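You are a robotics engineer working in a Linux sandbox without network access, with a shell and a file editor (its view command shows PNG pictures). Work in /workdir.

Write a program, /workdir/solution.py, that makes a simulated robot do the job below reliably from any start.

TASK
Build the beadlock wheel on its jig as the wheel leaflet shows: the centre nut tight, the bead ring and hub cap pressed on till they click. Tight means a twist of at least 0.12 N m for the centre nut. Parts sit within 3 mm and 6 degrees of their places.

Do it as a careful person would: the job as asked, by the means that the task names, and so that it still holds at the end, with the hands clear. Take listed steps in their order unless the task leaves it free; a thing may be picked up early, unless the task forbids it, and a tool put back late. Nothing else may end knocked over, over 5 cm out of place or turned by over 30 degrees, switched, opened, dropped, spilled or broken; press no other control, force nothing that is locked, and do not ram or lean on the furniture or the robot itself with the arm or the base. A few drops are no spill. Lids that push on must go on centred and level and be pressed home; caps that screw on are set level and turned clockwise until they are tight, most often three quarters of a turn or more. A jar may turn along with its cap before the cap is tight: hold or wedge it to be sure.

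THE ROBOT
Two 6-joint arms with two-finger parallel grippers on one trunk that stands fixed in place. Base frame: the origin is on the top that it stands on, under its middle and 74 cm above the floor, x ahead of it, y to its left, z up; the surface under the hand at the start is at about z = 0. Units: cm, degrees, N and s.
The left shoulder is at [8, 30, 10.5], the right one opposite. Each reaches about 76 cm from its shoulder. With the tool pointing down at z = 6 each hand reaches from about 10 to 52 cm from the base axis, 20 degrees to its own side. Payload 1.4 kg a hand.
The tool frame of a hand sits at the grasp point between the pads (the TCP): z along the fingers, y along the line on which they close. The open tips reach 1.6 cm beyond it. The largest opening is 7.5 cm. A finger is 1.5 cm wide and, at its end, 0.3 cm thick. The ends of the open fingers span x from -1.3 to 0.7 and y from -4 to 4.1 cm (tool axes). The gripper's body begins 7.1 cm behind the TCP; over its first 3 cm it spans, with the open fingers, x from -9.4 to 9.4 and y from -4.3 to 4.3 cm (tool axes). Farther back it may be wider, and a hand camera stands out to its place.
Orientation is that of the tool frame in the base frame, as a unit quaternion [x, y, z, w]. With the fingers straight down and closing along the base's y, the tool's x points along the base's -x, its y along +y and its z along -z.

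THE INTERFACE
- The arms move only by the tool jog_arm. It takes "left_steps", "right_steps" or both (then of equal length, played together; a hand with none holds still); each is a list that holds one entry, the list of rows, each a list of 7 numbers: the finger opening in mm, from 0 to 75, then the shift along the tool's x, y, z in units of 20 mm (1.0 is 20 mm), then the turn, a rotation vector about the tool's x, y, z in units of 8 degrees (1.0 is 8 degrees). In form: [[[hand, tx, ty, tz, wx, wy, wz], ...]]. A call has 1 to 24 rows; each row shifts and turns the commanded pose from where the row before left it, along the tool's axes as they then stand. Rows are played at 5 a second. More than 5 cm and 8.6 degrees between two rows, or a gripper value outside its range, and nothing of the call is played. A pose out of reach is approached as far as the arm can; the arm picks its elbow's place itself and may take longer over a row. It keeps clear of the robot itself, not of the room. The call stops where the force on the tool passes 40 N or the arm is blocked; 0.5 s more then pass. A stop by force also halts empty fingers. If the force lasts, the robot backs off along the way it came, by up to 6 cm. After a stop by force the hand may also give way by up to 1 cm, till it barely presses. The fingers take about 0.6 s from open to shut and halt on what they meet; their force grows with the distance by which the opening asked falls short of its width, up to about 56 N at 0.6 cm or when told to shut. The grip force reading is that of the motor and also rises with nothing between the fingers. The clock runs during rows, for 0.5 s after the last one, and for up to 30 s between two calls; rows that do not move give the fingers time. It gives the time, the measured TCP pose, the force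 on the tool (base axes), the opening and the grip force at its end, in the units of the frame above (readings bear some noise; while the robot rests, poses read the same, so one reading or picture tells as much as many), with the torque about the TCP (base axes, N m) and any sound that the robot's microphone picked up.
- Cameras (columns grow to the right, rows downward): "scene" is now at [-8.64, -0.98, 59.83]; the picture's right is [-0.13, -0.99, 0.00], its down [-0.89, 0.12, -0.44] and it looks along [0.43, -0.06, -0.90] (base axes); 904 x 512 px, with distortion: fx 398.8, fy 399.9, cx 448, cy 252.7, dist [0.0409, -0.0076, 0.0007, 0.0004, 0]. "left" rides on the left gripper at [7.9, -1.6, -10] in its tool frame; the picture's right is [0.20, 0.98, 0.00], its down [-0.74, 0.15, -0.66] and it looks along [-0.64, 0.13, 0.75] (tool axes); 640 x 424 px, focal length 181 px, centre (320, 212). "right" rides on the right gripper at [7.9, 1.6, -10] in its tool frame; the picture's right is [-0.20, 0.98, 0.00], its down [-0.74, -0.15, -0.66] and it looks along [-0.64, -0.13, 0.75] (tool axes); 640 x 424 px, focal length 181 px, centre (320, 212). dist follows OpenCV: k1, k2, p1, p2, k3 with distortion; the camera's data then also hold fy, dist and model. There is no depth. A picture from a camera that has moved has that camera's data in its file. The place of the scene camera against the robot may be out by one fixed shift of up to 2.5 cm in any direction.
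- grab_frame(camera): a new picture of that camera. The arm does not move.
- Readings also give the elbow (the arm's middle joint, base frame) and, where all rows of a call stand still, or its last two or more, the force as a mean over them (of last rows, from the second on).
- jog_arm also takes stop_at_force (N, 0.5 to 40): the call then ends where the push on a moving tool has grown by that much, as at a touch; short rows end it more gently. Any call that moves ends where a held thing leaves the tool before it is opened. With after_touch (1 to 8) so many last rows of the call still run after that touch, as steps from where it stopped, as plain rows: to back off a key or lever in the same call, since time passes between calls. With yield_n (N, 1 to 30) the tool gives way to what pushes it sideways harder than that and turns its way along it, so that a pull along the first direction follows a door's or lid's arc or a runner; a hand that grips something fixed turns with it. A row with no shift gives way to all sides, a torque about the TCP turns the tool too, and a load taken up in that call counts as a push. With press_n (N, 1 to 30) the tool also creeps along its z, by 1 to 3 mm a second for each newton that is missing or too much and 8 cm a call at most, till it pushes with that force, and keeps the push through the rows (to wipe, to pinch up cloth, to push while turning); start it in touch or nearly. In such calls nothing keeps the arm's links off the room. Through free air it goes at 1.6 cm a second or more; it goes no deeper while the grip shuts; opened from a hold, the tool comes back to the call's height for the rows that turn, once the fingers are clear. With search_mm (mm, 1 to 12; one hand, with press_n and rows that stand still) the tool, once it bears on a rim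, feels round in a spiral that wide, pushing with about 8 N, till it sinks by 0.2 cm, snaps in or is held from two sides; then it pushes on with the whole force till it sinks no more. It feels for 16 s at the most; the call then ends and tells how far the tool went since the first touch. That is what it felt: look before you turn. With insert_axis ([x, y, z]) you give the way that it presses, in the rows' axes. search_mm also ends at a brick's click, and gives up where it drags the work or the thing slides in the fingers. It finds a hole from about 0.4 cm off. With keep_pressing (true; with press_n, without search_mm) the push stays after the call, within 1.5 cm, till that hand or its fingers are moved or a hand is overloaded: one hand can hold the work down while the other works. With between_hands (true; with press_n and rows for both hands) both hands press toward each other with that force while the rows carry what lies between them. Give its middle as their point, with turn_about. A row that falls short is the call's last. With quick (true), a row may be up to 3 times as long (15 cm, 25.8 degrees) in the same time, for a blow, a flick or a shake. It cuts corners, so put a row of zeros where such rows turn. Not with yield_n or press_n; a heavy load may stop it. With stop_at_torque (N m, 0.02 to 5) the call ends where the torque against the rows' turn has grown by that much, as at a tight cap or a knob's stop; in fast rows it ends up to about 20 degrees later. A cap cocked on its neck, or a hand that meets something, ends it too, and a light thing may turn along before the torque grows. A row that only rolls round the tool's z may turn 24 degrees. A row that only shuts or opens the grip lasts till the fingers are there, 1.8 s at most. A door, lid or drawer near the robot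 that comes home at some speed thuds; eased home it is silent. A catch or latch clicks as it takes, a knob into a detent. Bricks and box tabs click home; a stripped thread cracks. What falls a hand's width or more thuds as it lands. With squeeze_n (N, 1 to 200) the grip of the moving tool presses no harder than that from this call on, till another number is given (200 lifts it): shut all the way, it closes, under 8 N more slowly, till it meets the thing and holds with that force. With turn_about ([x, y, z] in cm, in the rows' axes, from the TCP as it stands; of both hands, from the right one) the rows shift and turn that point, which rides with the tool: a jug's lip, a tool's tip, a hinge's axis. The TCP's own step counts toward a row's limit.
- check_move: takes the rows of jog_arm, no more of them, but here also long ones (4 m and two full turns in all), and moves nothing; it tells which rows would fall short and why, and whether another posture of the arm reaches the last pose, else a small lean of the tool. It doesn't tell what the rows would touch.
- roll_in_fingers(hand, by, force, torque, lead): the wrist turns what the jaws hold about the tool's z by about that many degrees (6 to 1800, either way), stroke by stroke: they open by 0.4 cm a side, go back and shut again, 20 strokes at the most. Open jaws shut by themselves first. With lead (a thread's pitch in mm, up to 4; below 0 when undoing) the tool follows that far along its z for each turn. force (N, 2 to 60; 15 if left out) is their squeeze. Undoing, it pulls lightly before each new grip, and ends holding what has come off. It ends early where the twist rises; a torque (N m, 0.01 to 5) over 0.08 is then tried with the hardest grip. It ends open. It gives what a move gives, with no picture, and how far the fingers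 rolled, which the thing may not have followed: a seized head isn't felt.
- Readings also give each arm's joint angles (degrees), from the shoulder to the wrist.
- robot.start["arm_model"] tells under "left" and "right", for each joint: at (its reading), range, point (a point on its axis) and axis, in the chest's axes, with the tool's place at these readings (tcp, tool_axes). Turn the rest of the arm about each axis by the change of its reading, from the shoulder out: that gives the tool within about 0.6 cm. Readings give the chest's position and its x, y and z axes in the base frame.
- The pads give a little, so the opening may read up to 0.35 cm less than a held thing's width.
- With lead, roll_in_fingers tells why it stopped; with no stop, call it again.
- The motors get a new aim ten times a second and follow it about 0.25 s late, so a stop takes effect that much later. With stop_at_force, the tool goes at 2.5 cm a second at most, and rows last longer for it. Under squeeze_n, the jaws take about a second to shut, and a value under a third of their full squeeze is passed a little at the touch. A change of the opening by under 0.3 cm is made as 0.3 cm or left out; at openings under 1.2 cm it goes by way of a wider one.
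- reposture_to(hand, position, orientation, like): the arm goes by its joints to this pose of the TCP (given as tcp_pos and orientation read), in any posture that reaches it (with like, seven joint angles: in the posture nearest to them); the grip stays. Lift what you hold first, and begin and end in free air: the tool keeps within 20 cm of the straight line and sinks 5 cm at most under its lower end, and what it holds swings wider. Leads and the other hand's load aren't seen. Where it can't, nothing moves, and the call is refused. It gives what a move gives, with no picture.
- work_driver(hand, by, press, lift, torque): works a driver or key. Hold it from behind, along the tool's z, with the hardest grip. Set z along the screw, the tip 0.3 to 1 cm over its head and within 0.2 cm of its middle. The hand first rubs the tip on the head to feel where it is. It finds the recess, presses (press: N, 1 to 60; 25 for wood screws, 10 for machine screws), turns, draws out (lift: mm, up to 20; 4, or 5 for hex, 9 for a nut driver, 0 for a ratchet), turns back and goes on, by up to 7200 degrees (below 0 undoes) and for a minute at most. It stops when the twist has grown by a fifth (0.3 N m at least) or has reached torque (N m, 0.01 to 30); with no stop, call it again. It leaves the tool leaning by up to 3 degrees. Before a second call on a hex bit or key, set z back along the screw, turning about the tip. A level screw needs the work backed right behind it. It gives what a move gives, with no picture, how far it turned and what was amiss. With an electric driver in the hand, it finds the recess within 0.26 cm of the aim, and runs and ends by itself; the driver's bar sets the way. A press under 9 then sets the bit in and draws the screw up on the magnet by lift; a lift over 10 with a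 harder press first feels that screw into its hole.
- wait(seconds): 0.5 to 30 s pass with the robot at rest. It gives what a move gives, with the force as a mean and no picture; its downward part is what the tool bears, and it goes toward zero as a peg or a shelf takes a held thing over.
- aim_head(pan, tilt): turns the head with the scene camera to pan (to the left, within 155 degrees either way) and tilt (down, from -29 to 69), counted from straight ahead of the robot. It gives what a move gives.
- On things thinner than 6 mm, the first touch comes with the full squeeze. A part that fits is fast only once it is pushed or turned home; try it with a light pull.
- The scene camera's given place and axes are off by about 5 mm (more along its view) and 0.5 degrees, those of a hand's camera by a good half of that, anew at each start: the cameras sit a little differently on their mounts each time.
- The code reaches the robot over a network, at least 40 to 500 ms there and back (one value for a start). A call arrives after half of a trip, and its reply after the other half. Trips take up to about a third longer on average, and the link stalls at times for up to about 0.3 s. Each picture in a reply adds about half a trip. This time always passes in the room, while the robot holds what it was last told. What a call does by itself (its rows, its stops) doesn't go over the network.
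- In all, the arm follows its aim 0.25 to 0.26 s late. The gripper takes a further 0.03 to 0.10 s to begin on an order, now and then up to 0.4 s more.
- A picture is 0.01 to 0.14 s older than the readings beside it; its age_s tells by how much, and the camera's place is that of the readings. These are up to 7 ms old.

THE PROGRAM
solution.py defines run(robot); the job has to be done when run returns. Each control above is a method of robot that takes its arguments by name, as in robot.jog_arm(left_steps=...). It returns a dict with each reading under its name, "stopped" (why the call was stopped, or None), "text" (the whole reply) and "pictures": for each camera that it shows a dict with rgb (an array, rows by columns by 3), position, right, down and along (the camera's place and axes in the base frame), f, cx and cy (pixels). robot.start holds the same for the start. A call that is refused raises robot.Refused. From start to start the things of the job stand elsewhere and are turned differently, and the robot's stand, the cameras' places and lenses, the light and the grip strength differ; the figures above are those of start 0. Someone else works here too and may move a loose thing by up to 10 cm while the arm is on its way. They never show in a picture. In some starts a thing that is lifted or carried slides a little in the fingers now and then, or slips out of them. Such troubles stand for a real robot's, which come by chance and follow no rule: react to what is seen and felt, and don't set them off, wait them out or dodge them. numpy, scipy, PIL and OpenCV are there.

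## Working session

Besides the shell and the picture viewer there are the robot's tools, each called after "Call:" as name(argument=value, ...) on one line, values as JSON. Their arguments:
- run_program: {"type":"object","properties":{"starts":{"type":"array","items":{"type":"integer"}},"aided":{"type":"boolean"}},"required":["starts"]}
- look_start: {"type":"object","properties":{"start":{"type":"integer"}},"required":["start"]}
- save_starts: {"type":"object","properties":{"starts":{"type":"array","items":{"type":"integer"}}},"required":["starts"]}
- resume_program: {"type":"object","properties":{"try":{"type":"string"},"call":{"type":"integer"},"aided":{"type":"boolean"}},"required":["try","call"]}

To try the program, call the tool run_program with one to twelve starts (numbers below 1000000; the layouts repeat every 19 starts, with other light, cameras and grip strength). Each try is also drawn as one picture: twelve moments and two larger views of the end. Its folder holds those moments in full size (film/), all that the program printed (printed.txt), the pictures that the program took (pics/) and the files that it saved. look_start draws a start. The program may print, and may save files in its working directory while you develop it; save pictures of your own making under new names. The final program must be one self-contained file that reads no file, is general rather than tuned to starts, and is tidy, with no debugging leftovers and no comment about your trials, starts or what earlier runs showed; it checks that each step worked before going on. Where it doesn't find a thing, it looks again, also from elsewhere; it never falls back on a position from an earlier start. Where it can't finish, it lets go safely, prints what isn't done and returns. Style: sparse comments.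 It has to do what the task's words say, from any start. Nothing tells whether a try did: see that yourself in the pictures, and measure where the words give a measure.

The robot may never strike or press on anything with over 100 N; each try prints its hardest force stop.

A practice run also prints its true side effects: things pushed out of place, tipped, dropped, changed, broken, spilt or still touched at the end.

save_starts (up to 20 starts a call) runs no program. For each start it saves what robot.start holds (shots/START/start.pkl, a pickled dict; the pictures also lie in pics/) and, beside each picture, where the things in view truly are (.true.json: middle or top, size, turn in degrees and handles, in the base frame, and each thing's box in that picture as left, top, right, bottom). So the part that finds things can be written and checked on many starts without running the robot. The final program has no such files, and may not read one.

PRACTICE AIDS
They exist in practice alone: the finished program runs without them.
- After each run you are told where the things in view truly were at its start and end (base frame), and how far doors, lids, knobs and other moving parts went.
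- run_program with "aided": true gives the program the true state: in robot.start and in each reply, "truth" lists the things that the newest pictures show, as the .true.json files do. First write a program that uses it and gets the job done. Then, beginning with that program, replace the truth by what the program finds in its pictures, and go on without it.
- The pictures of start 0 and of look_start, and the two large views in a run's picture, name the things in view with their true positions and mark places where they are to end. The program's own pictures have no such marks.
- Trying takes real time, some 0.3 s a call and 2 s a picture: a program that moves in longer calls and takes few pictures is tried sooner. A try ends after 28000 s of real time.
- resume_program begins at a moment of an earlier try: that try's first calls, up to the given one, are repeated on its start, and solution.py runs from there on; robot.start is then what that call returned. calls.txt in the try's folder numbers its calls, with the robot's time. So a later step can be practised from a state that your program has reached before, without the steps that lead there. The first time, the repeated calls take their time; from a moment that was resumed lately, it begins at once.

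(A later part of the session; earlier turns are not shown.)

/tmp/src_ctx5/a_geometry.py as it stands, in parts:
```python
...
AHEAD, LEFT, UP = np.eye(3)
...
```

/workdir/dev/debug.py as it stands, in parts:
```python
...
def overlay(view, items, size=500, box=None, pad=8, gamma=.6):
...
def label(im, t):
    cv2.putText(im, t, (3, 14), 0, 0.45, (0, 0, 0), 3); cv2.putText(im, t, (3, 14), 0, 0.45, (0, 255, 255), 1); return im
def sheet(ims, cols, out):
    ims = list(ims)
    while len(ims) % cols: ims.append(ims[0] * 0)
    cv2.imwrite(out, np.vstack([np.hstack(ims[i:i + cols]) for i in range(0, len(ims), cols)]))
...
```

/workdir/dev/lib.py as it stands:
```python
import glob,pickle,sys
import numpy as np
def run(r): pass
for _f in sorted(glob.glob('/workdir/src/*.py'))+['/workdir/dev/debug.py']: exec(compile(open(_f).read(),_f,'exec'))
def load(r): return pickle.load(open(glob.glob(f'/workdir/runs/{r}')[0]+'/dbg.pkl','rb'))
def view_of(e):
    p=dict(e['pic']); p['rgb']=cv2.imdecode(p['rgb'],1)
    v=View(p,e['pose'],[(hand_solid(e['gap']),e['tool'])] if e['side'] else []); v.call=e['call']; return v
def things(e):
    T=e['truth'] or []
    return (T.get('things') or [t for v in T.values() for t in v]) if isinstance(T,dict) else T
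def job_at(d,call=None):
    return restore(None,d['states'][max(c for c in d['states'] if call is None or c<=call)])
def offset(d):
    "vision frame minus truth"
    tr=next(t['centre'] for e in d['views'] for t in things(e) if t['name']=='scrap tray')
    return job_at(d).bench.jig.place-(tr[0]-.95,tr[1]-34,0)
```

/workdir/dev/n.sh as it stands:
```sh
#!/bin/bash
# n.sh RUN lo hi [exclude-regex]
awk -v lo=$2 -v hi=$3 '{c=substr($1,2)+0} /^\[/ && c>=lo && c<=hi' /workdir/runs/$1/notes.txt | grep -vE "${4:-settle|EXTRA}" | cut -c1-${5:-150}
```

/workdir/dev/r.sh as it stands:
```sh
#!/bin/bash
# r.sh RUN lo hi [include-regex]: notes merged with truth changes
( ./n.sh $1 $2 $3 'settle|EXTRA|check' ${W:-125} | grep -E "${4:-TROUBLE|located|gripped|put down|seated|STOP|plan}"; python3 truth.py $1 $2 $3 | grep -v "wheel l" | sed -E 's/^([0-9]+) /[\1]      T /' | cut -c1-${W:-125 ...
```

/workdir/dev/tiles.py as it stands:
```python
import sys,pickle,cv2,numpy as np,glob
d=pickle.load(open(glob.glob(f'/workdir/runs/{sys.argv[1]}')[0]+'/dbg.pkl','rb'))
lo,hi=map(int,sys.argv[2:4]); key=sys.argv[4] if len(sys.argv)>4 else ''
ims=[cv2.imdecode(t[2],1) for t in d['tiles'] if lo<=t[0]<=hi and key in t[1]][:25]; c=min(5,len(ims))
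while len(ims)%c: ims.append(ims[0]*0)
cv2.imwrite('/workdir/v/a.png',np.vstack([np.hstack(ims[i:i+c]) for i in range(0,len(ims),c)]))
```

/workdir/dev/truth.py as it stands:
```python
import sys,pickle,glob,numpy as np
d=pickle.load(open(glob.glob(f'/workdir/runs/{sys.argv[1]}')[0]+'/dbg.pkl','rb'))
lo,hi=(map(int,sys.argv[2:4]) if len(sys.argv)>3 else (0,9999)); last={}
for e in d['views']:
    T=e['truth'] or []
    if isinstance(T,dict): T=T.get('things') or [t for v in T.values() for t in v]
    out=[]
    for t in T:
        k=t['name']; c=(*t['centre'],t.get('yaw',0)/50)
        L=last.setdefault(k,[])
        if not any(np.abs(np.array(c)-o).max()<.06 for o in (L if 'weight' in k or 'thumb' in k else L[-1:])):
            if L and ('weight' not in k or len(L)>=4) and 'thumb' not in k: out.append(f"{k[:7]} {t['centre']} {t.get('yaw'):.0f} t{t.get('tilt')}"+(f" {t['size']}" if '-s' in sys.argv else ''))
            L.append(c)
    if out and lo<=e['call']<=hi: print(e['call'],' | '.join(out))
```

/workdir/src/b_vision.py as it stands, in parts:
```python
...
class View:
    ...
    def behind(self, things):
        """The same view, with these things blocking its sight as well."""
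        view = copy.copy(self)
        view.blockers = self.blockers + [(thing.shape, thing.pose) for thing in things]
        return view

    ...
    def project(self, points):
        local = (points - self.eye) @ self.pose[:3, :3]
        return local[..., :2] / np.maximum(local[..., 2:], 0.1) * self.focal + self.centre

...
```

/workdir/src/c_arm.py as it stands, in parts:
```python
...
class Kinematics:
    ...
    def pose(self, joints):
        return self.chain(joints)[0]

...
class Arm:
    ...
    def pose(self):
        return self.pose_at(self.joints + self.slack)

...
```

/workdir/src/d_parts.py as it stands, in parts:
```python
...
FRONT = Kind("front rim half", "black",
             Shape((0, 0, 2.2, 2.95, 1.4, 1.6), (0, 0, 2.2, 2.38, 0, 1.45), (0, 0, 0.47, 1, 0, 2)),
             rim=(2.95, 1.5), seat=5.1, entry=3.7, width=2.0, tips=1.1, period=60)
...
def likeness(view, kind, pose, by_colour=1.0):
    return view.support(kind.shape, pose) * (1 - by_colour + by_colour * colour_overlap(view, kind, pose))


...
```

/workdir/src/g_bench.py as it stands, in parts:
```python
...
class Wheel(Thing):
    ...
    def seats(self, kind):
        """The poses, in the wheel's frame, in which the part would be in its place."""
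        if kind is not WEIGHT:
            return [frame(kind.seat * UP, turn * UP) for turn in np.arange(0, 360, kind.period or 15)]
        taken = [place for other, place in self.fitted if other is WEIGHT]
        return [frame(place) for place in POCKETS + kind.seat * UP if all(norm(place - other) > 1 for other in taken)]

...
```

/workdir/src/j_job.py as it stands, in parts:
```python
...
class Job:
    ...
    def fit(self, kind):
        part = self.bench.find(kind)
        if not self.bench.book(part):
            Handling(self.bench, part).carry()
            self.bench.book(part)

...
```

```bash
cd /workdir/dev; ./r.sh 034_start17 413 507 'grip|wheel|work|RESYNC' | grep -v "T [bric][ren][aan][srew]" ; python3 tiles.py 034_start17 413 500 grip; grep -h -A12 "fit the centre" ../runs/03[34]_start[46]/notes.txt | grep -E "grip " | head; for r in 033_start4 034_start6; do awk '/fit the centre/{f=1} /tighten/{f=0} f' ../runs/$r/notes.txt | grep -E "work|grip "; done
```

```text
[413] gripped 2.11 23.20 [ 0.97 -0.9 2.81]
[414] grip [-0.3 0.2 -0.1] [-0. 0.1 0. ] 0.42 2.11
[414] T centre [41.7, 6.7, 0.5] 156 t0
[417] grip [ 1.1 -0. -2.5] [-0.1 -3.2 0. ] 0.38 2.11
[417] wheel [0.15 0.57 0.5 ] 1.31 0.47
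[417] T centre [29.1, 4.0, 9.8] 157 t0
[422] grip [ 0.7 -0.2 -1.4] [-0.1 -1.1 -0. ] 0.40 2.11
[422] wheel [0.46 0.55 0.35] 1.31 0.51
[422] T centre [29.4, 3.8, 9.6] 157 t3
[425] work 0 1.42 -> [-1.9 1.1 3.8] [ 0.9 -1.1 1.2] 2.11
[426] work 0 0.38 -> [-1.8 1.2 3.3] [ 1.6 -0.9 6.1] 2.11
[427] work 0.17 0.33 -> [-1.6 1.4 3.7] [ 0.1 -1. 2.9] 2.11
[428] work 0.34 0.37 -> [-1.9 1.3 3.7] [ 1.3 -0.7 3.3] 2.11
[429] work 0.51 0.37 -> [-2.1 1.3 3.6] [ 1.1 -0.9 3.4] 2.11
[431] grip [ 0.8 -0.3 -1.5] [-0. -1.9 -0. ] 0.40 2.11
[431] wheel [0.52 0.74 0.48] 1.31 0.51
[436] work 0 1.50 -> [ 0.5 0.3 14. ] [0.8 0. 5.9] 2.11
[437] work 0.17 1.40 -> [-0.4 0.4 6.3] [ 0.6 -1.1 -0.1] 2.11
[438] work 0 0.63 -> [-0.9 -0.5 4.7] [ 2.2 -1.2 4.4] 2.11
[439] work 0.17 0.47 -> [-0.9 -0. 4.9] [-0.4 -1.1 3.3] 2.11
[440] work 0.34 0.49 -> [-1.4 0.2 5. ] [ 1. -0.2 2.8] 2.08
[441] work 0.51 0.50 -> [-1.3 -0.2 4.9] [ 1.9 -0.8 3.4] 2.08
[443] grip [ 0.8 -0.2 -1.3] [-0. -1.1 -0. ] 0.45 2.08
[443] wheel [0.29 0.74 0.48] 1.31 0.52
[447] grip [ 0. -0.1 -0.6] [-0. -1.3 -0. ] 0.43 2.08
[447] wheel [0.56 0.87 0.66] 1.31 0.51
[447] T centre [29.7, 3.5, 9.3] 158 t1
[458] T centre [33.7, 19.9, 0.5] -176 t0
[462] gripped 2.11 23.70 [-0.09 0.01 0.9 ]
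[463] grip [-0.3 0.2 -0.1] [-0. -0.4 -0. ] 0.47 2.11
[466] grip [ 0.8 0.1 -2.3] [-0.1 -3. -0. ] 0.42 2.08
[466] wheel [-0.04 0.01 0.73] 1.31 0.53
[466] T centre [29.4, 3.9, 9.8] -142 t0
[468] grip [ 0.8 -0.3 -2. ] [-0.1 -1.9 -0. ] 0.49 2.08
[468] wheel [-0.28 0.27 0.69] 1.31 0.53
[468] T centre [29.4, 3.8, 9.6] -142 t3
[471] work 0 1.54 -> [-1.2 -0.4 5.2] [-1.2 -1.1 0.5] 2.08
[472] work 0 0.52 -> [-1.1 -1.1 3.4] [ 2.4 -0.8 4.5] 2.11
[473] work 0.17 0.34 -> [-1.2 -0.2 3.9] [ 1.4 -1. 3.1] 2.11
[474] work 0.34 0.39 -> [-0.7 -0.3 3.9] [-0.3 -0.5 2.5] 2.11
[475] work 0.51 0.39 -> [-1.2 -1. 3.8] [ 1.1 -0.1 1.9] 2.11
[477] grip [ 1.2 -0.3 -2.3] [-0.1 -3.6 -0. ] 0.53 2.11
[477] wheel [-0.6 0.19 0.74] 1.31 0.52
[479] grip [ 1.2 -0.3 -1.3] [-0.2 1. -0.1] 0.55 2.08
[479] wheel [-0.73 -0.02 0.87] 1.31 0.56
[479] T centre [29.2, 4.0, 9.3] -141 t3
[481] work 0 1.63 -> [ 0. -0.4 7.2] [ 1.1 -0.2 3.7] 2.08
[482] work 0 0.72 -> [-0.9 -0.6 6.8] [ 2.1 -0.9 6.4] 2.11
[483] work 0.17 0.68 -> [-0.7 -0.3 7.1] [ 1.1 -0.7 2.8] 2.11
[484] work 0.34 0.71 -> [-0.6 -0.3 7. ] [ 1.6 -0.7 4.7] 2.11
[485] work 0.51 0.70 -> [-1. -0.4 7.3] [ 1.7 -0.4 2.5] 2.08
[487] grip [ 0.5 -0.1 -1.1] [-0.1 -2. -0. ] 0.57 2.08
[487] wheel [-0.36 1.04 0.79] 1.31 0.58
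[492] grip [ 0.1 -0.1 -0.2] [0. 0.3 0. ] 0.51 2.08
[492] wheel [-0.01 0.77 0.68] 1.31 0.58
[492] T centre [29.6, 4.1, 9.3] -140 t2
[497] work 0 1.84 -> [-3.5 -1.5 7.8] [-0.1 -1. 6.4] 2.08
[498] work 0 0.78 -> [-4.1 -2.4 7.2] [ 1.8 -1.2 10.6] 2.08
[499] work 0.17 0.72 -> [-4.1 -1.9 7.6] [ 1.8 -1.2 7.2] 2.08
[500] work 0.34 0.76 -> [-3.4 -1.4 7.3] [ 1.7 -1.3 8.4] 2.08
[501] work 0.51 0.73 -> [-3.9 -1.6 6.3] [ 1.3 -2.9 7.8] 2.08
[505] RESYNC [ 0.23 1.77 -0.04 -1.65 1.41 -0.28] [-0.1 -0.2 1.6]
[484]   grip [-0.1  0.  -0. ] [-0.1 -0.1  0. ] 0.19 1.96
[487]   grip [ 0.8 -0.1 -1. ] [-0. -1. -0.] 0.22 1.96
[610]   grip [ 0.3 -0.1 -0. ] [-0.1  0.1 -0. ] 0.22 1.99
[484]   grip [-0.1  0.  -0. ] [-0.1 -0.1  0. ] 0.19 1.96
[487]   grip [ 0.8 -0.1 -1. ] [-0. -1. -0.] 0.22 1.96
[489]   work 0 1.50 -> [-0.7  0.5  2.8] [0.6 0.7 0.2] 1.96
[490]   work 0 0.28 -> [-0.3 -0.6  0.2] [0.7 2.3 2.2] 1.96
[610]   grip [ 0.3 -0.1 -0. ] [-0.1  0.1 -0. ] 0.22 1.99
[648]   grip [0.3 0.1 0. ] [-0.1  0.1 -0. ] 0.36 2.10
[651]   grip [ 1.2  0.2 -1.2] [-0.1 -0.   0. ] 0.36 2.10
[654]   work 0 1.58 -> [-1.1  0.4  3. ] [ 0.2 -1.   0. ] 2.10
[655]   work 0 0.30 -> [-1.1  0.2  0.7] [-0.6 -0.2  2.6] 2.10
```

```bash
cd /workdir/dev; W=100 ./r.sh 034_start14 48 110 'TROUBLE|located|gripped|track rear'; echo; ./n.sh 034_start14 318 410 'EXTRA|check|===|grip |wheel|work' 110 | grep -vE "track (centre|hub)" | head -42;  python3 truth.py 034_start14 322 410 | cut -c1-100
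```

```text
[54] track rear rim half [ 0.64 -0.45 0. ] [ 0. 0. -2.31] -0.01 -0.01 18
[54] TROUBLE the rear rim half is not where it was
[54] T rear ri [19.5, 0.4, 3.3] -166 t0
[63] located rear rim half [19.56 0.5 3.3 ] 0.00 0.33 False True
[65] track rear rim half [0.08 0.09 0. ] [-0. 0. -0.79] 0.29 0.29 17
[72] gripped 4.70 24.50 [ 0.41 0.49 -0.28]
[73] T rear ri [19.5, 0.5, 3.3] -166 t0
[77] TROUBLE TESTDROP rear rim half [26.45 2.37 5.83]
[86] T rear ri [21.8, 1.3, 3.7] -172 t8
[92] located rear rim half [22.33 1.38 3.3 ] 0.00 0.27 False True
[94] track rear rim half [0.11 0.17 0. ] [-0. 0. -0.41] 0.25 0.25 17
[98] gripped 5.42 25.20 [-0.24 0.71 0.52]
[98] TROUBLE the rear rim half is not between the fingers
[106] T rear ri [21.9, 1.1, 3.3] -168 t0

[326] seated tyre [-0.6  0.6 -0.2] [0.5 1.1 0. ] 0.29 0.28
[326] plan front rim half left True 1.21 pitch 0.00 [32. 36. 80. 64. 90. 44.]
[328]   track bead ring [-0.14 -0.25  0.  ] [0. 0. 0.] 0.57 0.57 21
[328]   track front rim half [0.24 0.65 0.  ] [  0.     0.   -16.15] 0.19 0.19 17
[328] plan front rim half left True 0.75 pitch 0.00 [31. 36. 80. 64. 90. 44.]
[330]   settle [ 0.8  -1.22  7.02] [-0.34 -0.45  0.08]
[331]   settle [ 0.91 -1.28  6.8 ] [-0.35 -0.47  0.08]
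[332]   settle [ 0.75 -1.17  6.68] [-0.36 -0.46  0.01]
[333]   settle [ 0.82 -1.26  6.55] [-0.33 -0.37 -0.01]
[334] TROUBLE the front rim half is in the fingers' way
[337] RESYNC [ 0.    0.54  1.84 -1.71 -0.08 -0.02] [-0.2  0.4  0.4]
[348]   located front rim half [37.82  7.35  1.  ] 0.00 0.36 False True
[348] plan front rim half left True 1.58 pitch 0.00 [30. 32. 86. 62. 90. 72.]
[350]   track front rim half [0.76 0.1  0.  ] [ 0.   -0.   12.91] 0.15 0.15 17
[350] plan front rim half left True 1.02 pitch 0.00 [29. 33. 84. 62. 90. 72.]
[352]   settle [ 1.89 -0.98  6.78] [-0.76 -0.17  0.25]
[353]   settle [ 0.73 -0.64  6.68] [-0.5  -0.36  0.27]
[354]   settle [ 2.28 -2.13  6.27] [-0.58 -0.75 -0.11]
[355]   settle [ 1.88 -2.14  6.13] [-0.62 -1.05 -0.16]
[356] TROUBLE the front rim half is in the fingers' way
[370]   located front rim half [37.83  7.2   1.  ] 0.00 0.28 False True
[370] plan front rim half left True 2.70 pitch 0.00 [33. 38. 77. 65. 90. 30.]
[372]   track front rim half [-0.04  0.08  0.  ] [-0.   -0.   -3.44] 0.23 0.23 17
[372] plan front rim half left True 2.23 pitch 0.00 [33. 38. 77. 65. 90. 30.]
[374]   settle [-0.68 -0.46  1.1 ] [ 0.09 -0.01 -0.1 ]
[376] gripped 1.88 21.10 [-1.18 -0.15  1.54]
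[381]   settle [0.6  0.8  3.18] [ 0.73 -0.17 -0.13]
[382]   settle [-0.89 -0.15 -0.4 ] [ 0.18  0.19 -0.09]
[383]   settle [-0.35 -0.05 -0.91] [ 0.14  0.16 -0.16]
[393] seated front rim half [-0.7 -0.7  0.5] [-1.2  0.7  0. ] 0.23 0.23
[393] plan bead ring right True 1.15 pitch 8.00 [34. 38. 78. 58. 87. -3.]
[398]   track bead ring [0.02 0.05 0.  ] [0. 0. 0.] 0.41 0.41 15
[398] plan bead ring right True 0.65 pitch 8.00 [34. 38. 78. 58. 87. -3.]
[400]   settle [-0.33 -0.71  0.43] [ 0.17 -0.24 -0.16]
[402] gripped 5.60 23.70 [ 0.58 -0.32  2.26]
[407] TROUBLE TESTDROP bead ring [32.16  2.45 13.27]
[407] TROUBLE a move is out of the right arm's reach
[407] TROUBLE a move is out of the right arm's reach
[407] TROUBLE a move is out of the right arm's reach
[407] TROUBLE a move is out of the right arm's reach
[407] TROUBLE a move is out of the right arm's reach
[407] TROUBLE a move is out of the right arm's reach
326 brass w [30.2, 2.8, 4.0] 41 t0 | brass w [28.1, 2.8, 4.0] -77 t0 | crawler [29.2, 3.9, 4.5] -93 
342 front r [37.5, 6.9, 1.0] 69 t0
364 front r [37.6, 6.8, 1.0] 69 t0
381 crawler [29.3, 3.9, 4.5] -93 t0 | front r [29.2, 3.9, 10.5] -43 t0
393 front r [29.2, 3.9, 6.1] -42 t0
403 bead ri [39.9, -6.4, 0.5] 57 t0
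408 bead ri [44.1, -3.4, 0.5] 60 t180
```

```bash
cd /workdir/dev; grep -E "seated front|located front" ../runs/034_start6/notes.txt; grep -B2 "STOP right" ../runs/034_start6/notes.txt | cut -c1-220; W=90 ./r.sh 034_start6 780 900 'TROUBLE|located|gripped|track hub' | grep -v "True [TF]" | head -22; cat > t.py <<'E'
from lib import *
ims=[]
d=load('034_start14'); ims+=[cv2.imdecode(t[2],1) for t in d['tiles'] if t[0] in (328,350,372) and t[1][:5]=='track' and float(t[1][6:])<.25]
d=load('034_start6'); ims+=[cv2.imdecode(t[2],1) for t in d['tiles'] if t[1]=='seated' and any(l.startswith(f'[{t[0]}] seated front') for l in d['notes'])]
off=offset(d)
for e in [e for e in d['views'] if e['call']>800 and e['side']][:8]:
    v=view_of(e); ims.append(label(overlay(v,[],300,(*v.project(np.array([[19.2,-.5,.6]])+off)[0],20)),str(e['call'])))
print([t for t in things(d['views'][-1]) if 'cap' in t['name']])
sheet(ims,6,'/workdir/v/a.png')
E
python3 t.py
```

```text
[530] seated front rim half [-0.2  0.2  5.1] [ 1.2  0.1 -0. ] 0.10 0.12
[540]   located front rim half [24.52 -0.41  6.41] 2.56 0.29 False True
[278] plan brass weight right True 7.31 pitch 39.00 [ 48.  15. 132.  70.  68.  33.]
[279] EXTRA jog_arm {'right hand out of reach, approached as far as the arm can': "row 14 (row 14: the arm would meet the robot's body; short by 0.5 cm and 1.0 degrees)"}
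[279] STOP right hand out of reach, approached as far as the arm can [ 10.11 -15.15   6.64] [-1.4 -0.6  0.7] [ 0.   -0.02  0.01] 5.01
[782] track hub cap [-0.1 0.15 0. ] [0. 0. 0.] 0.56 0.56 17
[782] T inner r [24.3, -1.0, 3.8] -53 t180 | front r [24.3, -1.0, 6.1] 78 t0 | bead r
[794] gripped 1.40 21.40 [-0.73 0.86 0.49]
[795] T hub cap [14.2, -1.0, 0.6] -112 t0
[799] TROUBLE TESTDROP hub cap [17.5 1.03 10.33]
[808] T hub cap [19.2, -0.5, 0.6] -153 t180
[814] located hub cap [19.59 -0.18 0.55] 180.00 0.13 False True
[824] located hub cap [19.59 -0.16 0.55] 180.00 0.11 False True
[826] T brass w [23.2, -2.1, 4.0] 108 t0
[832] located hub cap [35.54 31.5 1.5 ] 108.13 0.13 False False
[843] located hub cap [36.55 36.97 0.74] 90.00 0.08 False True
[852] located hub cap [36.43 38.1 0.74] 75.09 0.27 False True
[856] track hub cap [ 0.15 -0.31 0. ] [0. 0. 0.] 0.19 0.19 16
[861] gripped 1.88 23.90 [ 0.41 0.29 -0.46]
[872] track hub cap [-0.11 0.14 0. ] [0. 0. 0.] 0.27 0.27 16
[876] gripped 1.88 22.10 [-0.11 0.09 1.33]
[886] track hub cap [-0.02 0.07 0. ] [0. 0. 0.] 0.24 0.24 15
[891] gripped 1.88 22.50 [ 0.22 -0.48 1.71]
[{'name': 'hub cap', 'centre': [19.2, -0.5, 0.6], 'size': [1.5, 1.5, 1.1], 'yaw': -153.0, 'tilt': 180, 'foot_top_z': [0.0, 1.1]}]
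```

View /workdir/v/a.png

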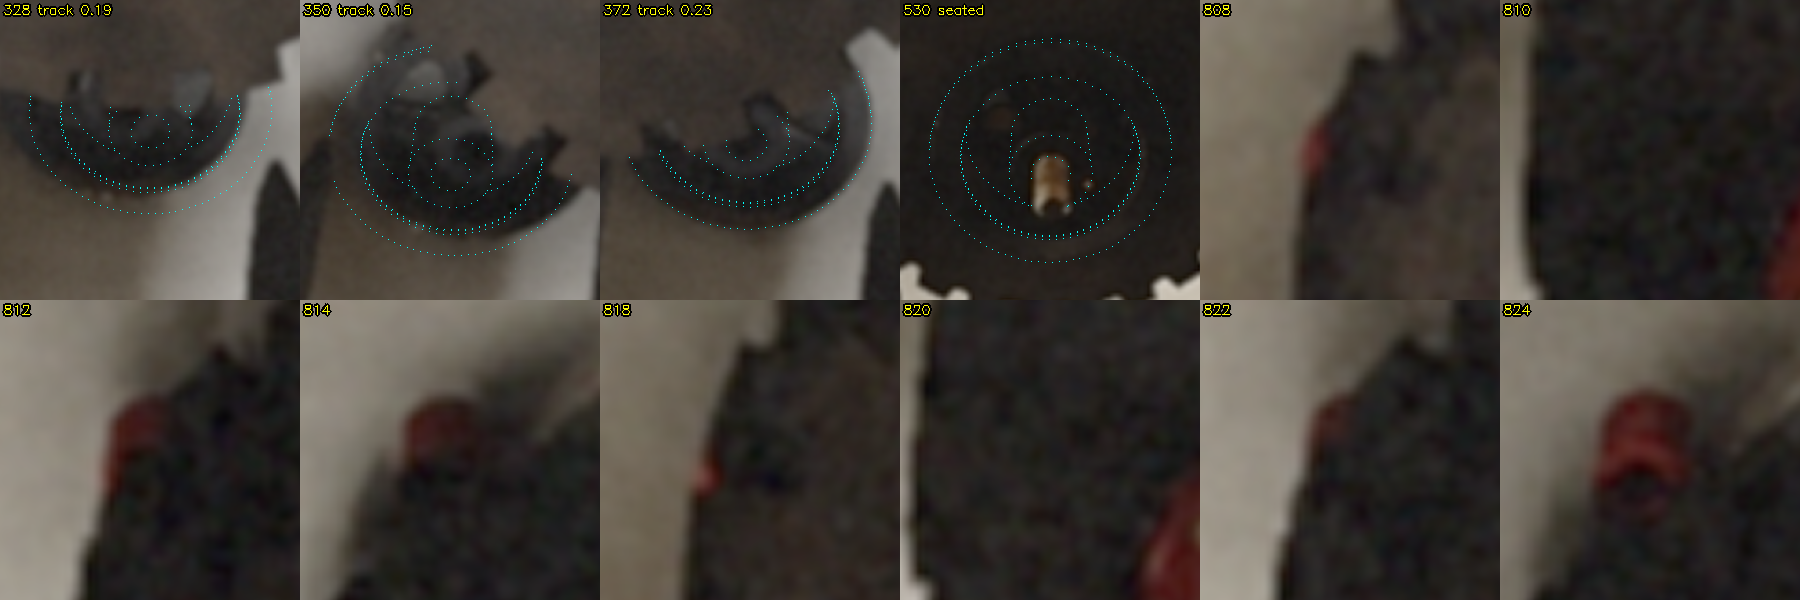

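```bash
ls -la /workdir/v/a.png
```

```text
-rw-r--r-- 1 agent agent 830881 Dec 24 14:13 /workdir/v/a.png
```

```bash
cd /workdir/dev; W=110 ./r.sh 034_start12 262 310 'TROUBLE|located|gripped|STOP|plan' | tail -9 | cut -c1-110; grep STOP ../runs/034_start12/notes.txt | head -2 | cut -c1-7,100-200; echo; W=90 ./r.sh 034_start15 470 640 'TROUBLE|located|gripped|seated' | grep -vE "T (rear|brass|inner|craw|front)" | head -30; echo; W=100 ./r.sh 034_start16 385 512 'TROUBLE|located|gripped|seated' | grep -vE "T (brass|inner)" | awk '!/located/ || ++n<4 || $(NF-2)>0.17' | head -20
```

```text
[264] TROUBLE stopped in row 8 (right hand): the arm was blocked; the commanded pose is now the measured one
[273] located tyre [33.59 -0.27 2. ] 0.00 0.08 False True
[283] located tyre [31.92 -2.41 2. ] 0.00 0.08 False True
[287] STOP stopped in row 11 (right hand): the arm was blocked; the commanded pose is now the measured one [ 4
[287] TROUBLE stopped in row 11 (right hand): the arm was blocked; the commanded pose is now the measured one
[296] located tyre [32.97 -1.5 4.8 ] 6.03 0.10 False True
[306] located tyre [32.44 -1.75 5.05] 21.76 0.08 False True
[310] STOP stopped in row 8 (right hand): the arm was blocked; the commanded pose is now the measured one [ 42
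[310] TROUBLE stopped in row 8 (right hand): the arm was blocked; the commanded pose is now the measured one
[264] Sed one [ 43.03 -46.18  15.61] [-1.8  0.  -0.4] [0.01 0.04 0.03] 7.50
[287] Sred one [ 40.53 -45.31  14.29] [-1.3  1.4 -1.1] [ 0.   -0.04 -0.02] 7.50

[477] T bead ri [43.5, -0.4, 0.5] 128 t180 | hub cap [43.1, -1.5, 0.6] 76 t0
[483] located bead ring [43.93 -1.23 0.4 ] 0.00 0.41 False True
[490] gripped 5.60 21.80 [ 0.4 -0.75 -0.21]
[491] T bead ri [43.0, -0.2, 0.5] 118 t180 | hub cap [43.1, -1.4, 0.6] 75 t0
[495] T bead ri [29.5, 4.4, 7.9] 28 t179
[497] TROUBLE a move is out of the right arm's reach
[497] T bead ri [29.2, 3.9, 7.7] 28 t171
[508] T bead ri [29.5, -16.2, 0.5] 7 t180
[512] gripped 5.68 23.10 [-0.34 -0.69 0.23]
[517] T bead ri [29.4, 3.7, 8.0] -92 t180
[524] seated bead ring [-0.8 -0.6 0.5] [-1.8 0.1 -0. ] 0.53 0.46
[524] T bead ri [29.2, 3.6, 7.3] -92 t180
[544] T bead ri [29.3, 3.6, 7.3] -92 t180
[561] T bead ri [29.2, 3.7, 7.3] -91 t180
[576] TROUBLE the bead ring did not click
[583] T bead ri [29.1, 3.8, 7.3] -91 t180
[589] located bead ring [29.84 3.37 7.43] 2.34 0.24 False True
[624] T bead ri [29.1, 3.9, 7.3] -91 t180
[639] TROUBLE the bead ring did not click

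[390] located front rim half [26.16 -0.11 1. ] 0.00 0.17 False False
[390] located front rim half [26.12 -0.02 1. ] 0.00 0.17 False False
[390] located front rim half [26.08 -0.05 1. ] 0.00 0.17 False False
[418] located front rim half [ 6.91 27.38 -0.57] 27.78 0.18 False False
[418] located front rim half [ 7.42 27.1 -0.38] 30.04 0.18 False False
[418] TROUBLE the front rim half was not found
[438] located front rim half [21.7 6.09 1. ] 0.00 0.22 False False
[438] located front rim half [22.01 6.06 1. ] 0.00 0.19 False False
[438] located front rim half [21.91 6.3 1. ] 0.00 0.19 False False
[438] located front rim half [21.94 6.32 0.77] 10.80 0.18 False False
[449] located front rim half [25.75 -0.54 1.4 ] 20.93 0.19 False True
[453] T rear ri [24.2, 3.7, 5.6] 0 t2 | brass w [25.3, 4.8, 4.1] 114 t2 | brass w [23.2, 4.8, 4
[459] TROUBLE the front rim half is in the fingers' way
[466] TROUBLE left hand out of reach, approached as far as the arm can
[468] T rear ri [25.0, 9.5, 4.5] 30 t22 | brass w [24.7, 7.6, 3.6] -16 t22 | brass w [25.4, 10.
[475] located front rim half [23.98 8.96 7.01] 31.29 0.27 False False
[475] located front rim half [23.94 8.92 6.83] 27.69 0.20 False False
[487] located front rim half [ 6.62 -24.26 -0.1 ] 17.76 0.20 False False
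[496] located front rim half [ 6.78 -25.47 -0.2 ] 18.35 0.19 False False
[496] located front rim half [24.14 9.48 7.28] 31.36 0.18 False True
```

```bash
cd /workdir/dev; python3 truth.py 034_start16 335 380 | grep front | cut -c1-200; python3 ident.py 034_start16 front 5; python3 ident.py 034_start12 tyre 2; cat > t.py <<'E'
from lib import *
d=load('034_start16'); b=job_at(d,380).bench; ims=[]
c0=[int(l[1:l.index(']')]) for l in d['notes'] if 'TESTDROP front' in l][0]
for e in [e for e in d['views'] if e['call']>c0][:4]:
    v=view_of(e).behind([b.wheel]); p=b.wheel.pose@b.wheel.seats(FRONT)[0]; print(likeness(v,FRONT,p),likeness(v,FRONT,fit([v],FRONT.shape,p,[.1,.1,.05,0,0,0])[0]))
    ims.append(overlay(v,[],300,(*v.project(p[None,:3,3]+1.5*UP)[0],50)))
d=load('034_start12'); c0=[int(l[1:l.index(']')]) for l in d['notes'] if 'TESTDROP tyre' in l][0]
for e in [e for e in d['views'] if e['call']>c0][:4]:
    v=view_of(e); ims.append(overlay(v,[],300,(*v.project(np.array([[32,-1.3,5.6]]))[0],110)))
print([t for t in things(e) if 'tyre' in t['name']])
sheet(ims,4,'/workdir/v/a.png')
f=sorted(glob.glob('../runs/034_start12/film/*'))[-1]
cv2.imwrite('/workdir/v/a.png',np.hstack([cv2.imread('/workdir/v/a.png'),cv2.resize(cv2.imread(f),(800,600))]))
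E
python3 t.py
```

```text
337 front r [10.0, 1.4, 1.0] -139 t0
352 front r [22.8, 3.4, 8.8] -45 t38
start16 358 truth [23.   3.1  8.8] 38 no  front rim half [  6.63 -21.48   0.89] 22.81 0.11 False False 18
start16 369 truth [23.   3.1  8.8] 38 no  front rim half [  7.37 -21.     2.64] 6.69 0.10 False False 16
start16 379 truth [23.   3.1  8.8] 38 no  front rim half [-0.46 -3.48 -0.1 ] 27.98 0.12 False False 18
start16 390 truth [23.   3.1  8.8] 38 no  front rim half [26.08 -0.05  1.  ] 0.00 0.17 False False 21
start16 399 truth [23.   3.1  8.8] 38 no  front rim half [  9.75 -32.33   0.94] 45.40 0.13 False False 34
start12 250 truth [32.8 -1.3  5.6] 46 no  tyre [32.84 -1.15  5.76] 22.05 0.08 False True 23
start12 260 truth [32.8 -1.3  5.6] 46 no  tyre [32.49 -1.74  4.88] 22.03 0.09 False True 24
0.05631273587544759 0.08373071682655205
0.03136529816048486 0.030278541966744347
-0.00621880596736446 -0.011772560279092027
-0.0007951202091156109 0.03386964215027107
[{'name': 'crawler tyre', 'centre': [32.0, -1.3, 5.6], 'size': [12.0, 12.0, 4.0], 'yaw': 22.0, 'tilt': 46, 'foot_top_z': [-1.7, 12.8]}]
```

```bash
cd /workdir && wc -l src/*.py && cat build.sh && cat src/a_geometry.py src/b_vision.py
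```

```text
  201 src/a_geometry.py
  149 src/b_vision.py
  256 src/c_arm.py
  266 src/d_parts.py
  145 src/e_room.py
  129 src/f_calibration.py
  259 src/g_bench.py
  252 src/h_handling.py
  126 src/i_fastening.py
   90 src/j_job.py
 1873 total
#!/bin/bash
# build.sh final | dev [experiment file]
cd /workdir
if [ "$1" = final ]; then cat src/*.py | grep -v '#dbg$' > solution.py
else cat src/*.py $2 dev/debug.py > solution.py; fi
python3 -c "import solution" && wc -l solution.py
"""Builds the beadlock wheel on its jig. Lengths are in cm, angles in degrees, in the base frame."""
import collections
import copy
import functools
import itertools
import re
from dataclasses import dataclass

import cv2
import numpy as np
from scipy.spatial import ConvexHull
from scipy.spatial.transform import Rotation

AHEAD, LEFT, UP = np.eye(3)


class Failure(Exception):
    """A step did not work."""


class Missing(Failure):
    """A part is nowhere to be seen."""


class Stopped(Failure):
    """The robot ended a move early."""


# ---------------------------------------------------------------- geometry

def norm(v):
    return np.linalg.norm(v, axis=-1)


def unit(v):
    v = np.asarray(v, float)
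    return v / np.maximum(norm(v), 1e-9)[..., None]


def wrap(angle, period=360):
    return (angle + period / 2) % period - period / 2


def heading(v):
    return np.degrees(np.arctan2(v[1], v[0]))


def turn_between(a, b, axis):
    a, b = a - axis * (a @ axis), b - axis * (b @ axis)
    return np.degrees(np.arctan2(np.linalg.det([a, b, axis]), a @ b))


def rotation(turn):
    return cv2.Rodrigues(np.radians(np.asarray(turn, float)))[0]


def frame(position=(0, 0, 0), turn=(0, 0, 0)):
    """A pose from a position and a rotation vector or matrix."""
    pose = np.eye(4)
    pose[:3, :3] = turn if np.ndim(turn) == 2 else rotation(turn)
    pose[:3, 3] = position
    return pose


def inverse(pose):
    return frame(-pose[:3, :3].T @ pose[:3, 3], pose[:3, :3].T)


def apply(pose, points):
    return np.asarray(points, float) @ pose[:3, :3].T + pose[:3, 3]


def nudged(pose, shift=(0, 0, 0), turn=(0, 0, 0)):
    """The pose shifted, and turned about its own origin, in base axes."""
    return frame(pose[:3, 3] + shift, frame(turn=turn)[:3, :3] @ pose[:3, :3])


def difference(pose, reference):
    """The shift and turn that nudge the reference into the pose."""
    turn = Rotation.from_matrix(pose[:3, :3] @ reference[:3, :3].T).as_rotvec(degrees=True)
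    return pose[:3, 3] - reference[:3, 3], turn


def line(start, end, stride):
    """Poses from the start (left out) to the end, a stride apart."""
    shift, turn = difference(end, start)
    count = int(max(norm(shift) / stride, norm(turn) / 7)) + 1
    return [nudged(start, shift * k / count, turn * k / count) for k in range(1, count + 1)]


def eased(start, poses):
    """The same way, with its last stride slowed down."""
    shift, turn = difference(([start] + poses)[-2], poses[-1])
    return poses[:-1] + [nudged(poses[-1], shift * left, turn * left) for left in (0.45, 0.15, 0)]


def tilt_of(pose):
    return np.degrees(np.arccos(np.clip(pose[2, 2], -1, 1)))


def compass(count, phase=0):
    angles = np.radians(phase + np.arange(count) * 360 / count)
    return np.stack([np.cos(angles), np.sin(angles), np.zeros(count)], axis=1)


def lattice(*ticks):
    return np.array(list(itertools.product(*ticks)), float)


def grid(reach, step):
    """Level offsets that fill a disc."""
    ticks = np.arange(-int(reach / step), int(reach / step) + 1) * step
    offsets = lattice(ticks, ticks, [0])
    return offsets[norm(offsets) <= reach + 1e-6]


class Shape:
    """A solid made of upright tubes, each (x, y, bore radius, outer radius, bottom, top)."""

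    def __init__(self, *tubes):
        self.tubes = np.array(tubes, float)
        self.radius = (norm(self.tubes[:, :2]) + self.tubes[:, 3]).max()
        self.height = self.tubes[:, 5].max()
        self.skin = np.vstack([compass(int(8 + 8 * radius)) * radius + (x, y, z) for x, y, bore, outer, *ends in self.tubes
                               for z in ends for radius in np.arange(outer, bore, -0.9)])

    def shifted(self, shift):
        x, y, z = shift
        return Shape(*self.tubes + (x, y, 0, 0, z, z))

    def distance(self, points):
        x, y, bore, outer, bottom, top = self.tubes.T
        radius = np.hypot(points[:, :1] - x, points[:, 1:2] - y)
        beside = np.maximum(radius - outer, np.where(bore > 0, bore - radius, -np.inf))
        above = np.maximum(points[:, 2:] - top, bottom - points[:, 2:])
        return np.where((beside > 0) & (above > 0), np.hypot(beside, above), np.maximum(beside, above)).min()

    def hides(self, eye, points, shrink=0.02):
        hidden = np.zeros(len(points), bool)
        rays = points - eye
        rise = np.where(np.abs(rays[:, 2]) < 1e-9, 1e-9, rays[:, 2])
        for x, y, bore, outer, bottom, top in self.tubes:
            ends = (np.array([[bottom + shrink], [top - shrink]]) - eye[2]) / rise
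            first, last = np.clip(ends.min(0), 0, 1), np.clip(ends.max(0), 0, 1)
            start, flat = eye[:2] - (x, y), rays[:, :2]
            closest = np.clip(-(flat @ start) / np.maximum((flat ** 2).sum(1), 1e-9), first, last)
            near, enter, leave = (norm(start + flat * t[:, None]) for t in (closest, first, last))
            hidden |= (last > first) & (near < outer - shrink) & (np.maximum(enter, leave) > bore + shrink)
        return hidden

    def outline(self, eye, spacing):
        """Points and tangents of the edges that can be seen from the eye."""
        points, tangents = [], []
        for x, y, bore, outer, bottom, top in self.tubes:
            for radius, z in itertools.product((outer, bore) if bore else (outer,), (bottom, top)):
                spokes = compass(max(12, int(6.3 * radius / spacing)))
                points.append(spokes * radius + (x, y, z))
                tangents.append(np.cross(UP, spokes))
            toward = eye[:2] - (x, y)
            if norm(toward) > 1.5 * outer:
                heights = np.arange(bottom + spacing, top - spacing / 2, 1.5 * spacing)
                for side in (-1, 1):
                    spoke = compass(1, heading(toward) + side * np.degrees(np.arccos(outer / norm(toward))))
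                    points.append(spoke * outer + (x, y, 0) + heights[:, None] * UP)
                    tangents.append(np.tile(UP, (len(heights), 1)))
        points, tangents = np.vstack(points), np.vstack(tangents)
        seen = ~self.hides(eye, points)
        return points[seen], tangents[seen]


class Hulls:
    """A solid made of convex pieces, each given by its corners."""

    def __init__(self, *pieces):
        self.pieces = [ConvexHull(corners) for corners in pieces]

    def hides(self, eye, points, grow=0.08):
        hidden = np.zeros(len(points), bool)
        for piece in self.pieces:
            height = piece.equations @ np.append(eye, 1) - grow
            slope = (points - eye) @ piece.equations[:, :3].T
            crossing = -height / np.where(slope == 0, 1e-9, slope)
            first = np.where(slope < 0, crossing, 0).max(1)
            hidden |= first < np.minimum(np.where(slope >= 0, crossing, 1).min(1), 1)
        return hidden

    def outline(self, eye, spacing):
        """Points and tangents of the silhouette."""
        points, tangents = [], []
        for piece in self.pieces:
            facing = piece.equations @ np.append(eye, 1) > 0
            for face, corner in np.argwhere(facing[:, None] & ~facing[piece.neighbors]):
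                a, b = piece.points[np.delete(piece.simplices[face], corner)]
                count = int(norm(b - a) / spacing) + 1
                edge = a + (b - a) * (np.arange(count)[:, None] + 0.5) / count
                beside = 0.02 * unit(np.cross(b - a, a - eye))
                beyond = [self.hides(eye, eye + 3 * (edge + side * beside - eye), 0) for side in (-1, 1)]
                points.append(edge[beyond[0] != beyond[1]])
                tangents.append(np.tile(unit(b - a), (len(points[-1]), 1)))
        return np.vstack(points), np.vstack(tangents)


# ---------------------------------------------------------------- pictures

class View:
    """A picture, the pose of its camera (right, down, along) and the solids that block its sight."""

    def __init__(self, picture, pose, blockers=()):
        rgb = np.ascontiguousarray(picture["rgb"])
        self.focal = np.array([picture["f"], picture.get("fy", picture["f"])])
        self.centre = np.array([picture["cx"], picture["cy"]]) - 0.5
        if picture.get("dist") is not None:
            lens = np.array([[self.focal[0], 0, self.centre[0]], [0, self.focal[1], self.centre[1]], [0, 0, 1]])
            rgb = cv2.undistort(rgb, lens, np.array(picture["dist"], float))
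        self.image = cv2.GaussianBlur(rgb.astype(np.float32), (0, 0), 0.6)
        self.size = np.array(rgb.shape[1::-1])
        self.pose, self.blockers = pose, list(blockers)
        self.colours = self.colour_masks()

    @staticmethod
    def reported_pose(picture):
        axes = np.array([picture["right"], picture["down"], picture["along"]], float).T
        return frame(picture["position"], Rotation.from_matrix(axes).as_matrix())

    @property
    def eye(self):
        return self.pose[:3, 3]

    def behind(self, things):
        """The same view, with these things blocking its sight as well."""
        view = copy.copy(self)
        view.blockers = self.blockers + [(thing.shape, thing.pose) for thing in things]
        return view

    def discounting(self, parts):
        """The same view, with these parts marked in their colours' masks as telling nothing."""
        view = copy.copy(self)
        view.colours = copy.deepcopy(self.colours)
        for part in parts:
            mask = view.colours[part.kind.colour]
            spots = np.argwhere(mask > 0)
            mask[tuple(spots[part.hides(self.eye, self.on_level(spots[:, ::-1], 0), -0.25)].T)] = -1
        return view

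    def colour_masks(self):
        """Masks of the parts' colours, judged against the grey of the table."""
        spots = self.image[::4, ::4].reshape(-1, 3)
        greyish = spots[(spots.min(1) > 0.7 * spots.max(1)) & (spots[:, 1] >= np.median(spots[:, 1]))]
        balanced = (self.image + 3) / (np.median(greyish, axis=0) if len(greyish) else 150)
        red, green, blue = np.moveaxis(balanced, 2, 0)
        masks = {"red": (green < 0.55 * red) & (blue > 0.6 * green),
                 "brass": (blue < 0.68 * green) & (green < 1.05 * red) & (green > 0.45 * red),
                 "blue": red < 0.72 * blue,
                 "black": (balanced.max(2) < 0.45) & (balanced.min(2) > 0.55 * balanced.max(2)),
                 "grey": (green > 0.3) & (balanced.min(2) > 0.55 * balanced.max(2))}
        return {name: mask.astype(np.float32) for name, mask in masks.items()}

    def project(self, points):
        local = (points - self.eye) @ self.pose[:3, :3]
        return local[..., :2] / np.maximum(local[..., 2:], 0.1) * self.focal + self.centre

    def on_level(self, pixels, z):
        flat = (np.asarray(pixels, float) - self.centre) / self.focal
        rays = np.concatenate([flat, np.ones_like(flat[..., :1])], axis=-1) @ self.pose[:3, :3].T
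        return self.eye + rays * (z - self.eye[2]) / np.minimum(rays[..., 2:], -1e-3)

    def pixel_size(self, point):
        return max((point - self.eye) @ self.pose[:3, 2], 2.0) / self.focal[0]

    def sample(self, pixels, image=None):
        image = self.image if image is None else image
        flat = pixels.reshape(-1, 2).astype(np.float32)
        rows = np.resize(flat, (len(flat) // 512 + 1, 512, 2))
        values = cv2.remap(image, rows, None, cv2.INTER_LINEAR, borderMode=cv2.BORDER_REPLICATE)
        return values.reshape(-1, *image.shape[2:])[:len(flat)].reshape(pixels.shape[:-1] + image.shape[2:])

    def shows(self, points):
        pixels = self.project(points)
        seen = ((pixels > 3) & (pixels < self.size - 4)).all(1)
        for solid, pose in self.blockers:
            back = inverse(pose)
            seen &= ~solid.hides(apply(back, self.eye), apply(back, points))
        return seen

    def edges(self, shape, pose, gap=2.0):
        """The shape's visible edge points in its own frame, with their pixels and normals in the picture."""
        local, tangents = shape.outline(apply(inverse(pose), self.eye), gap * self.pixel_size(pose[:3, 3]))
        seen = self.shows(apply(pose, local))
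        local, tangents = local[seen], tangents[seen]
        pixels = self.project(apply(pose, local))
        along = unit(self.project(apply(pose, local + 0.01 * tangents)) - pixels)
        return local, pixels, along[:, ::-1] * (1, -1)

    def contrast(self, pixels, normals):
        a, b = self.sample(pixels + 0.7 * normals), self.sample(pixels - 0.7 * normals)
        return norm(a - b) / np.sqrt((a + b).mean(-1) + 30)

    def agreement(self, pixels, normals):
        """From 0 to 1: how well the picture bears out these edges."""
        across, along = self.contrast(pixels, normals), self.contrast(pixels, normals[..., ::-1] * (1, -1))
        return ((across - along) / (across + along + 0.5)).mean(-1)

    def support(self, shape, pose):
        _, pixels, normals = self.edges(shape, pose, 1.5)
        return self.agreement(pixels, normals) if len(pixels) >= 8 else 0.0

    def search(self, shape, pose, offsets, toll=0.0):
        """The best of the pose's shifted copies, and its agreement less a toll on the shift."""
        local, _, normals = self.edges(shape, pose)
        if len(local) < 8:
            return pose, 0.0
        skip = len(local) // 130 + 1
        scores = self.agreement(self.project(apply(pose, local[::skip]) + offsets[:, None]), normals[::skip])
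        scores = scores - toll * norm(offsets)
        return nudged(pose, offsets[scores.argmax()]), scores.max()

    def nearest_edges(self, pixels, normals, reach):
        """How far along each normal the picture has an edge, and how sure that edge is."""
        steps = np.arange(-reach, reach + 0.01, 0.25)
        contrast = self.contrast(pixels[:, None] + normals[:, None] * steps[:, None], normals[:, None])
        contrast = cv2.GaussianBlur(contrast, (7, 1), 1.5, borderType=cv2.BORDER_REPLICATE)
        peaks = (contrast[:, 1:-1] >= contrast[:, :-2]) & (contrast[:, 1:-1] > contrast[:, 2:])
        best = (contrast[:, 1:-1] * peaks * np.exp(-1.5 * (steps[1:-1] / reach) ** 2)).argmax(1)
        rows = np.arange(len(pixels))
        before, peak, after = (contrast[rows, best + k] for k in range(3))
        fraction = np.clip((before - after) / np.minimum(before - 2 * peak + after, -1e-6) / 2, -1, 1)
        return steps[best + 1] + 0.25 * fraction, peaks[rows, best] * peak ** 2 / (peak ** 2 + 1)

    def misfit(self, shape, pose, reach):
        """The normal equations of the shift and turn that bring the shape's edges onto the picture's."""
        local, pixels, normals = self.edges(shape, pose, 1.5)
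        if len(local) < 8:
            return np.zeros((6, 6)), np.zeros(6)
        misses, weights = self.nearest_edges(pixels, normals, reach)
        weights = weights / (1 + (misses / (0.4 * reach)) ** 2) / 0.6 ** 2
        moved = [self.project(apply(nudged(pose, step[:3], step[3:]), local)) for step in np.eye(6) * 0.01]
        slopes = ((np.array(moved) - pixels) * normals).sum(-1) / 0.01
        return slopes * weights @ slopes.T, slopes @ (weights * misses)


def fit(views, shape, pose, spread, prior=None, widest=2.5):
    """The pose fitted to the edges, and its support. The spread's columns are the likely shifts and turns."""
    prior = pose if prior is None else prior
    spread = np.diag(spread) if np.ndim(spread) == 1 else spread
    amounts = np.linalg.lstsq(spread, np.concatenate(difference(pose, prior)), rcond=1e-6)[0]
    for reach in (reach for reach in (12, 9, 7, 5, 3.5, 2.5, 2.0, 1.5, 1.5, 1.25, 1.25) if reach <= widest):
        stiffness, pull = map(sum, zip(*(view.misfit(shape, pose, reach) for view in views)))
        amounts += np.linalg.solve(spread.T @ stiffness @ spread + np.eye(len(amounts)), spread.T @ pull - amounts)
        pose = nudged(prior, *(spread @ amounts).reshape(2, 3))
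    return pose, np.mean([view.support(shape, pose) for view in views])
```

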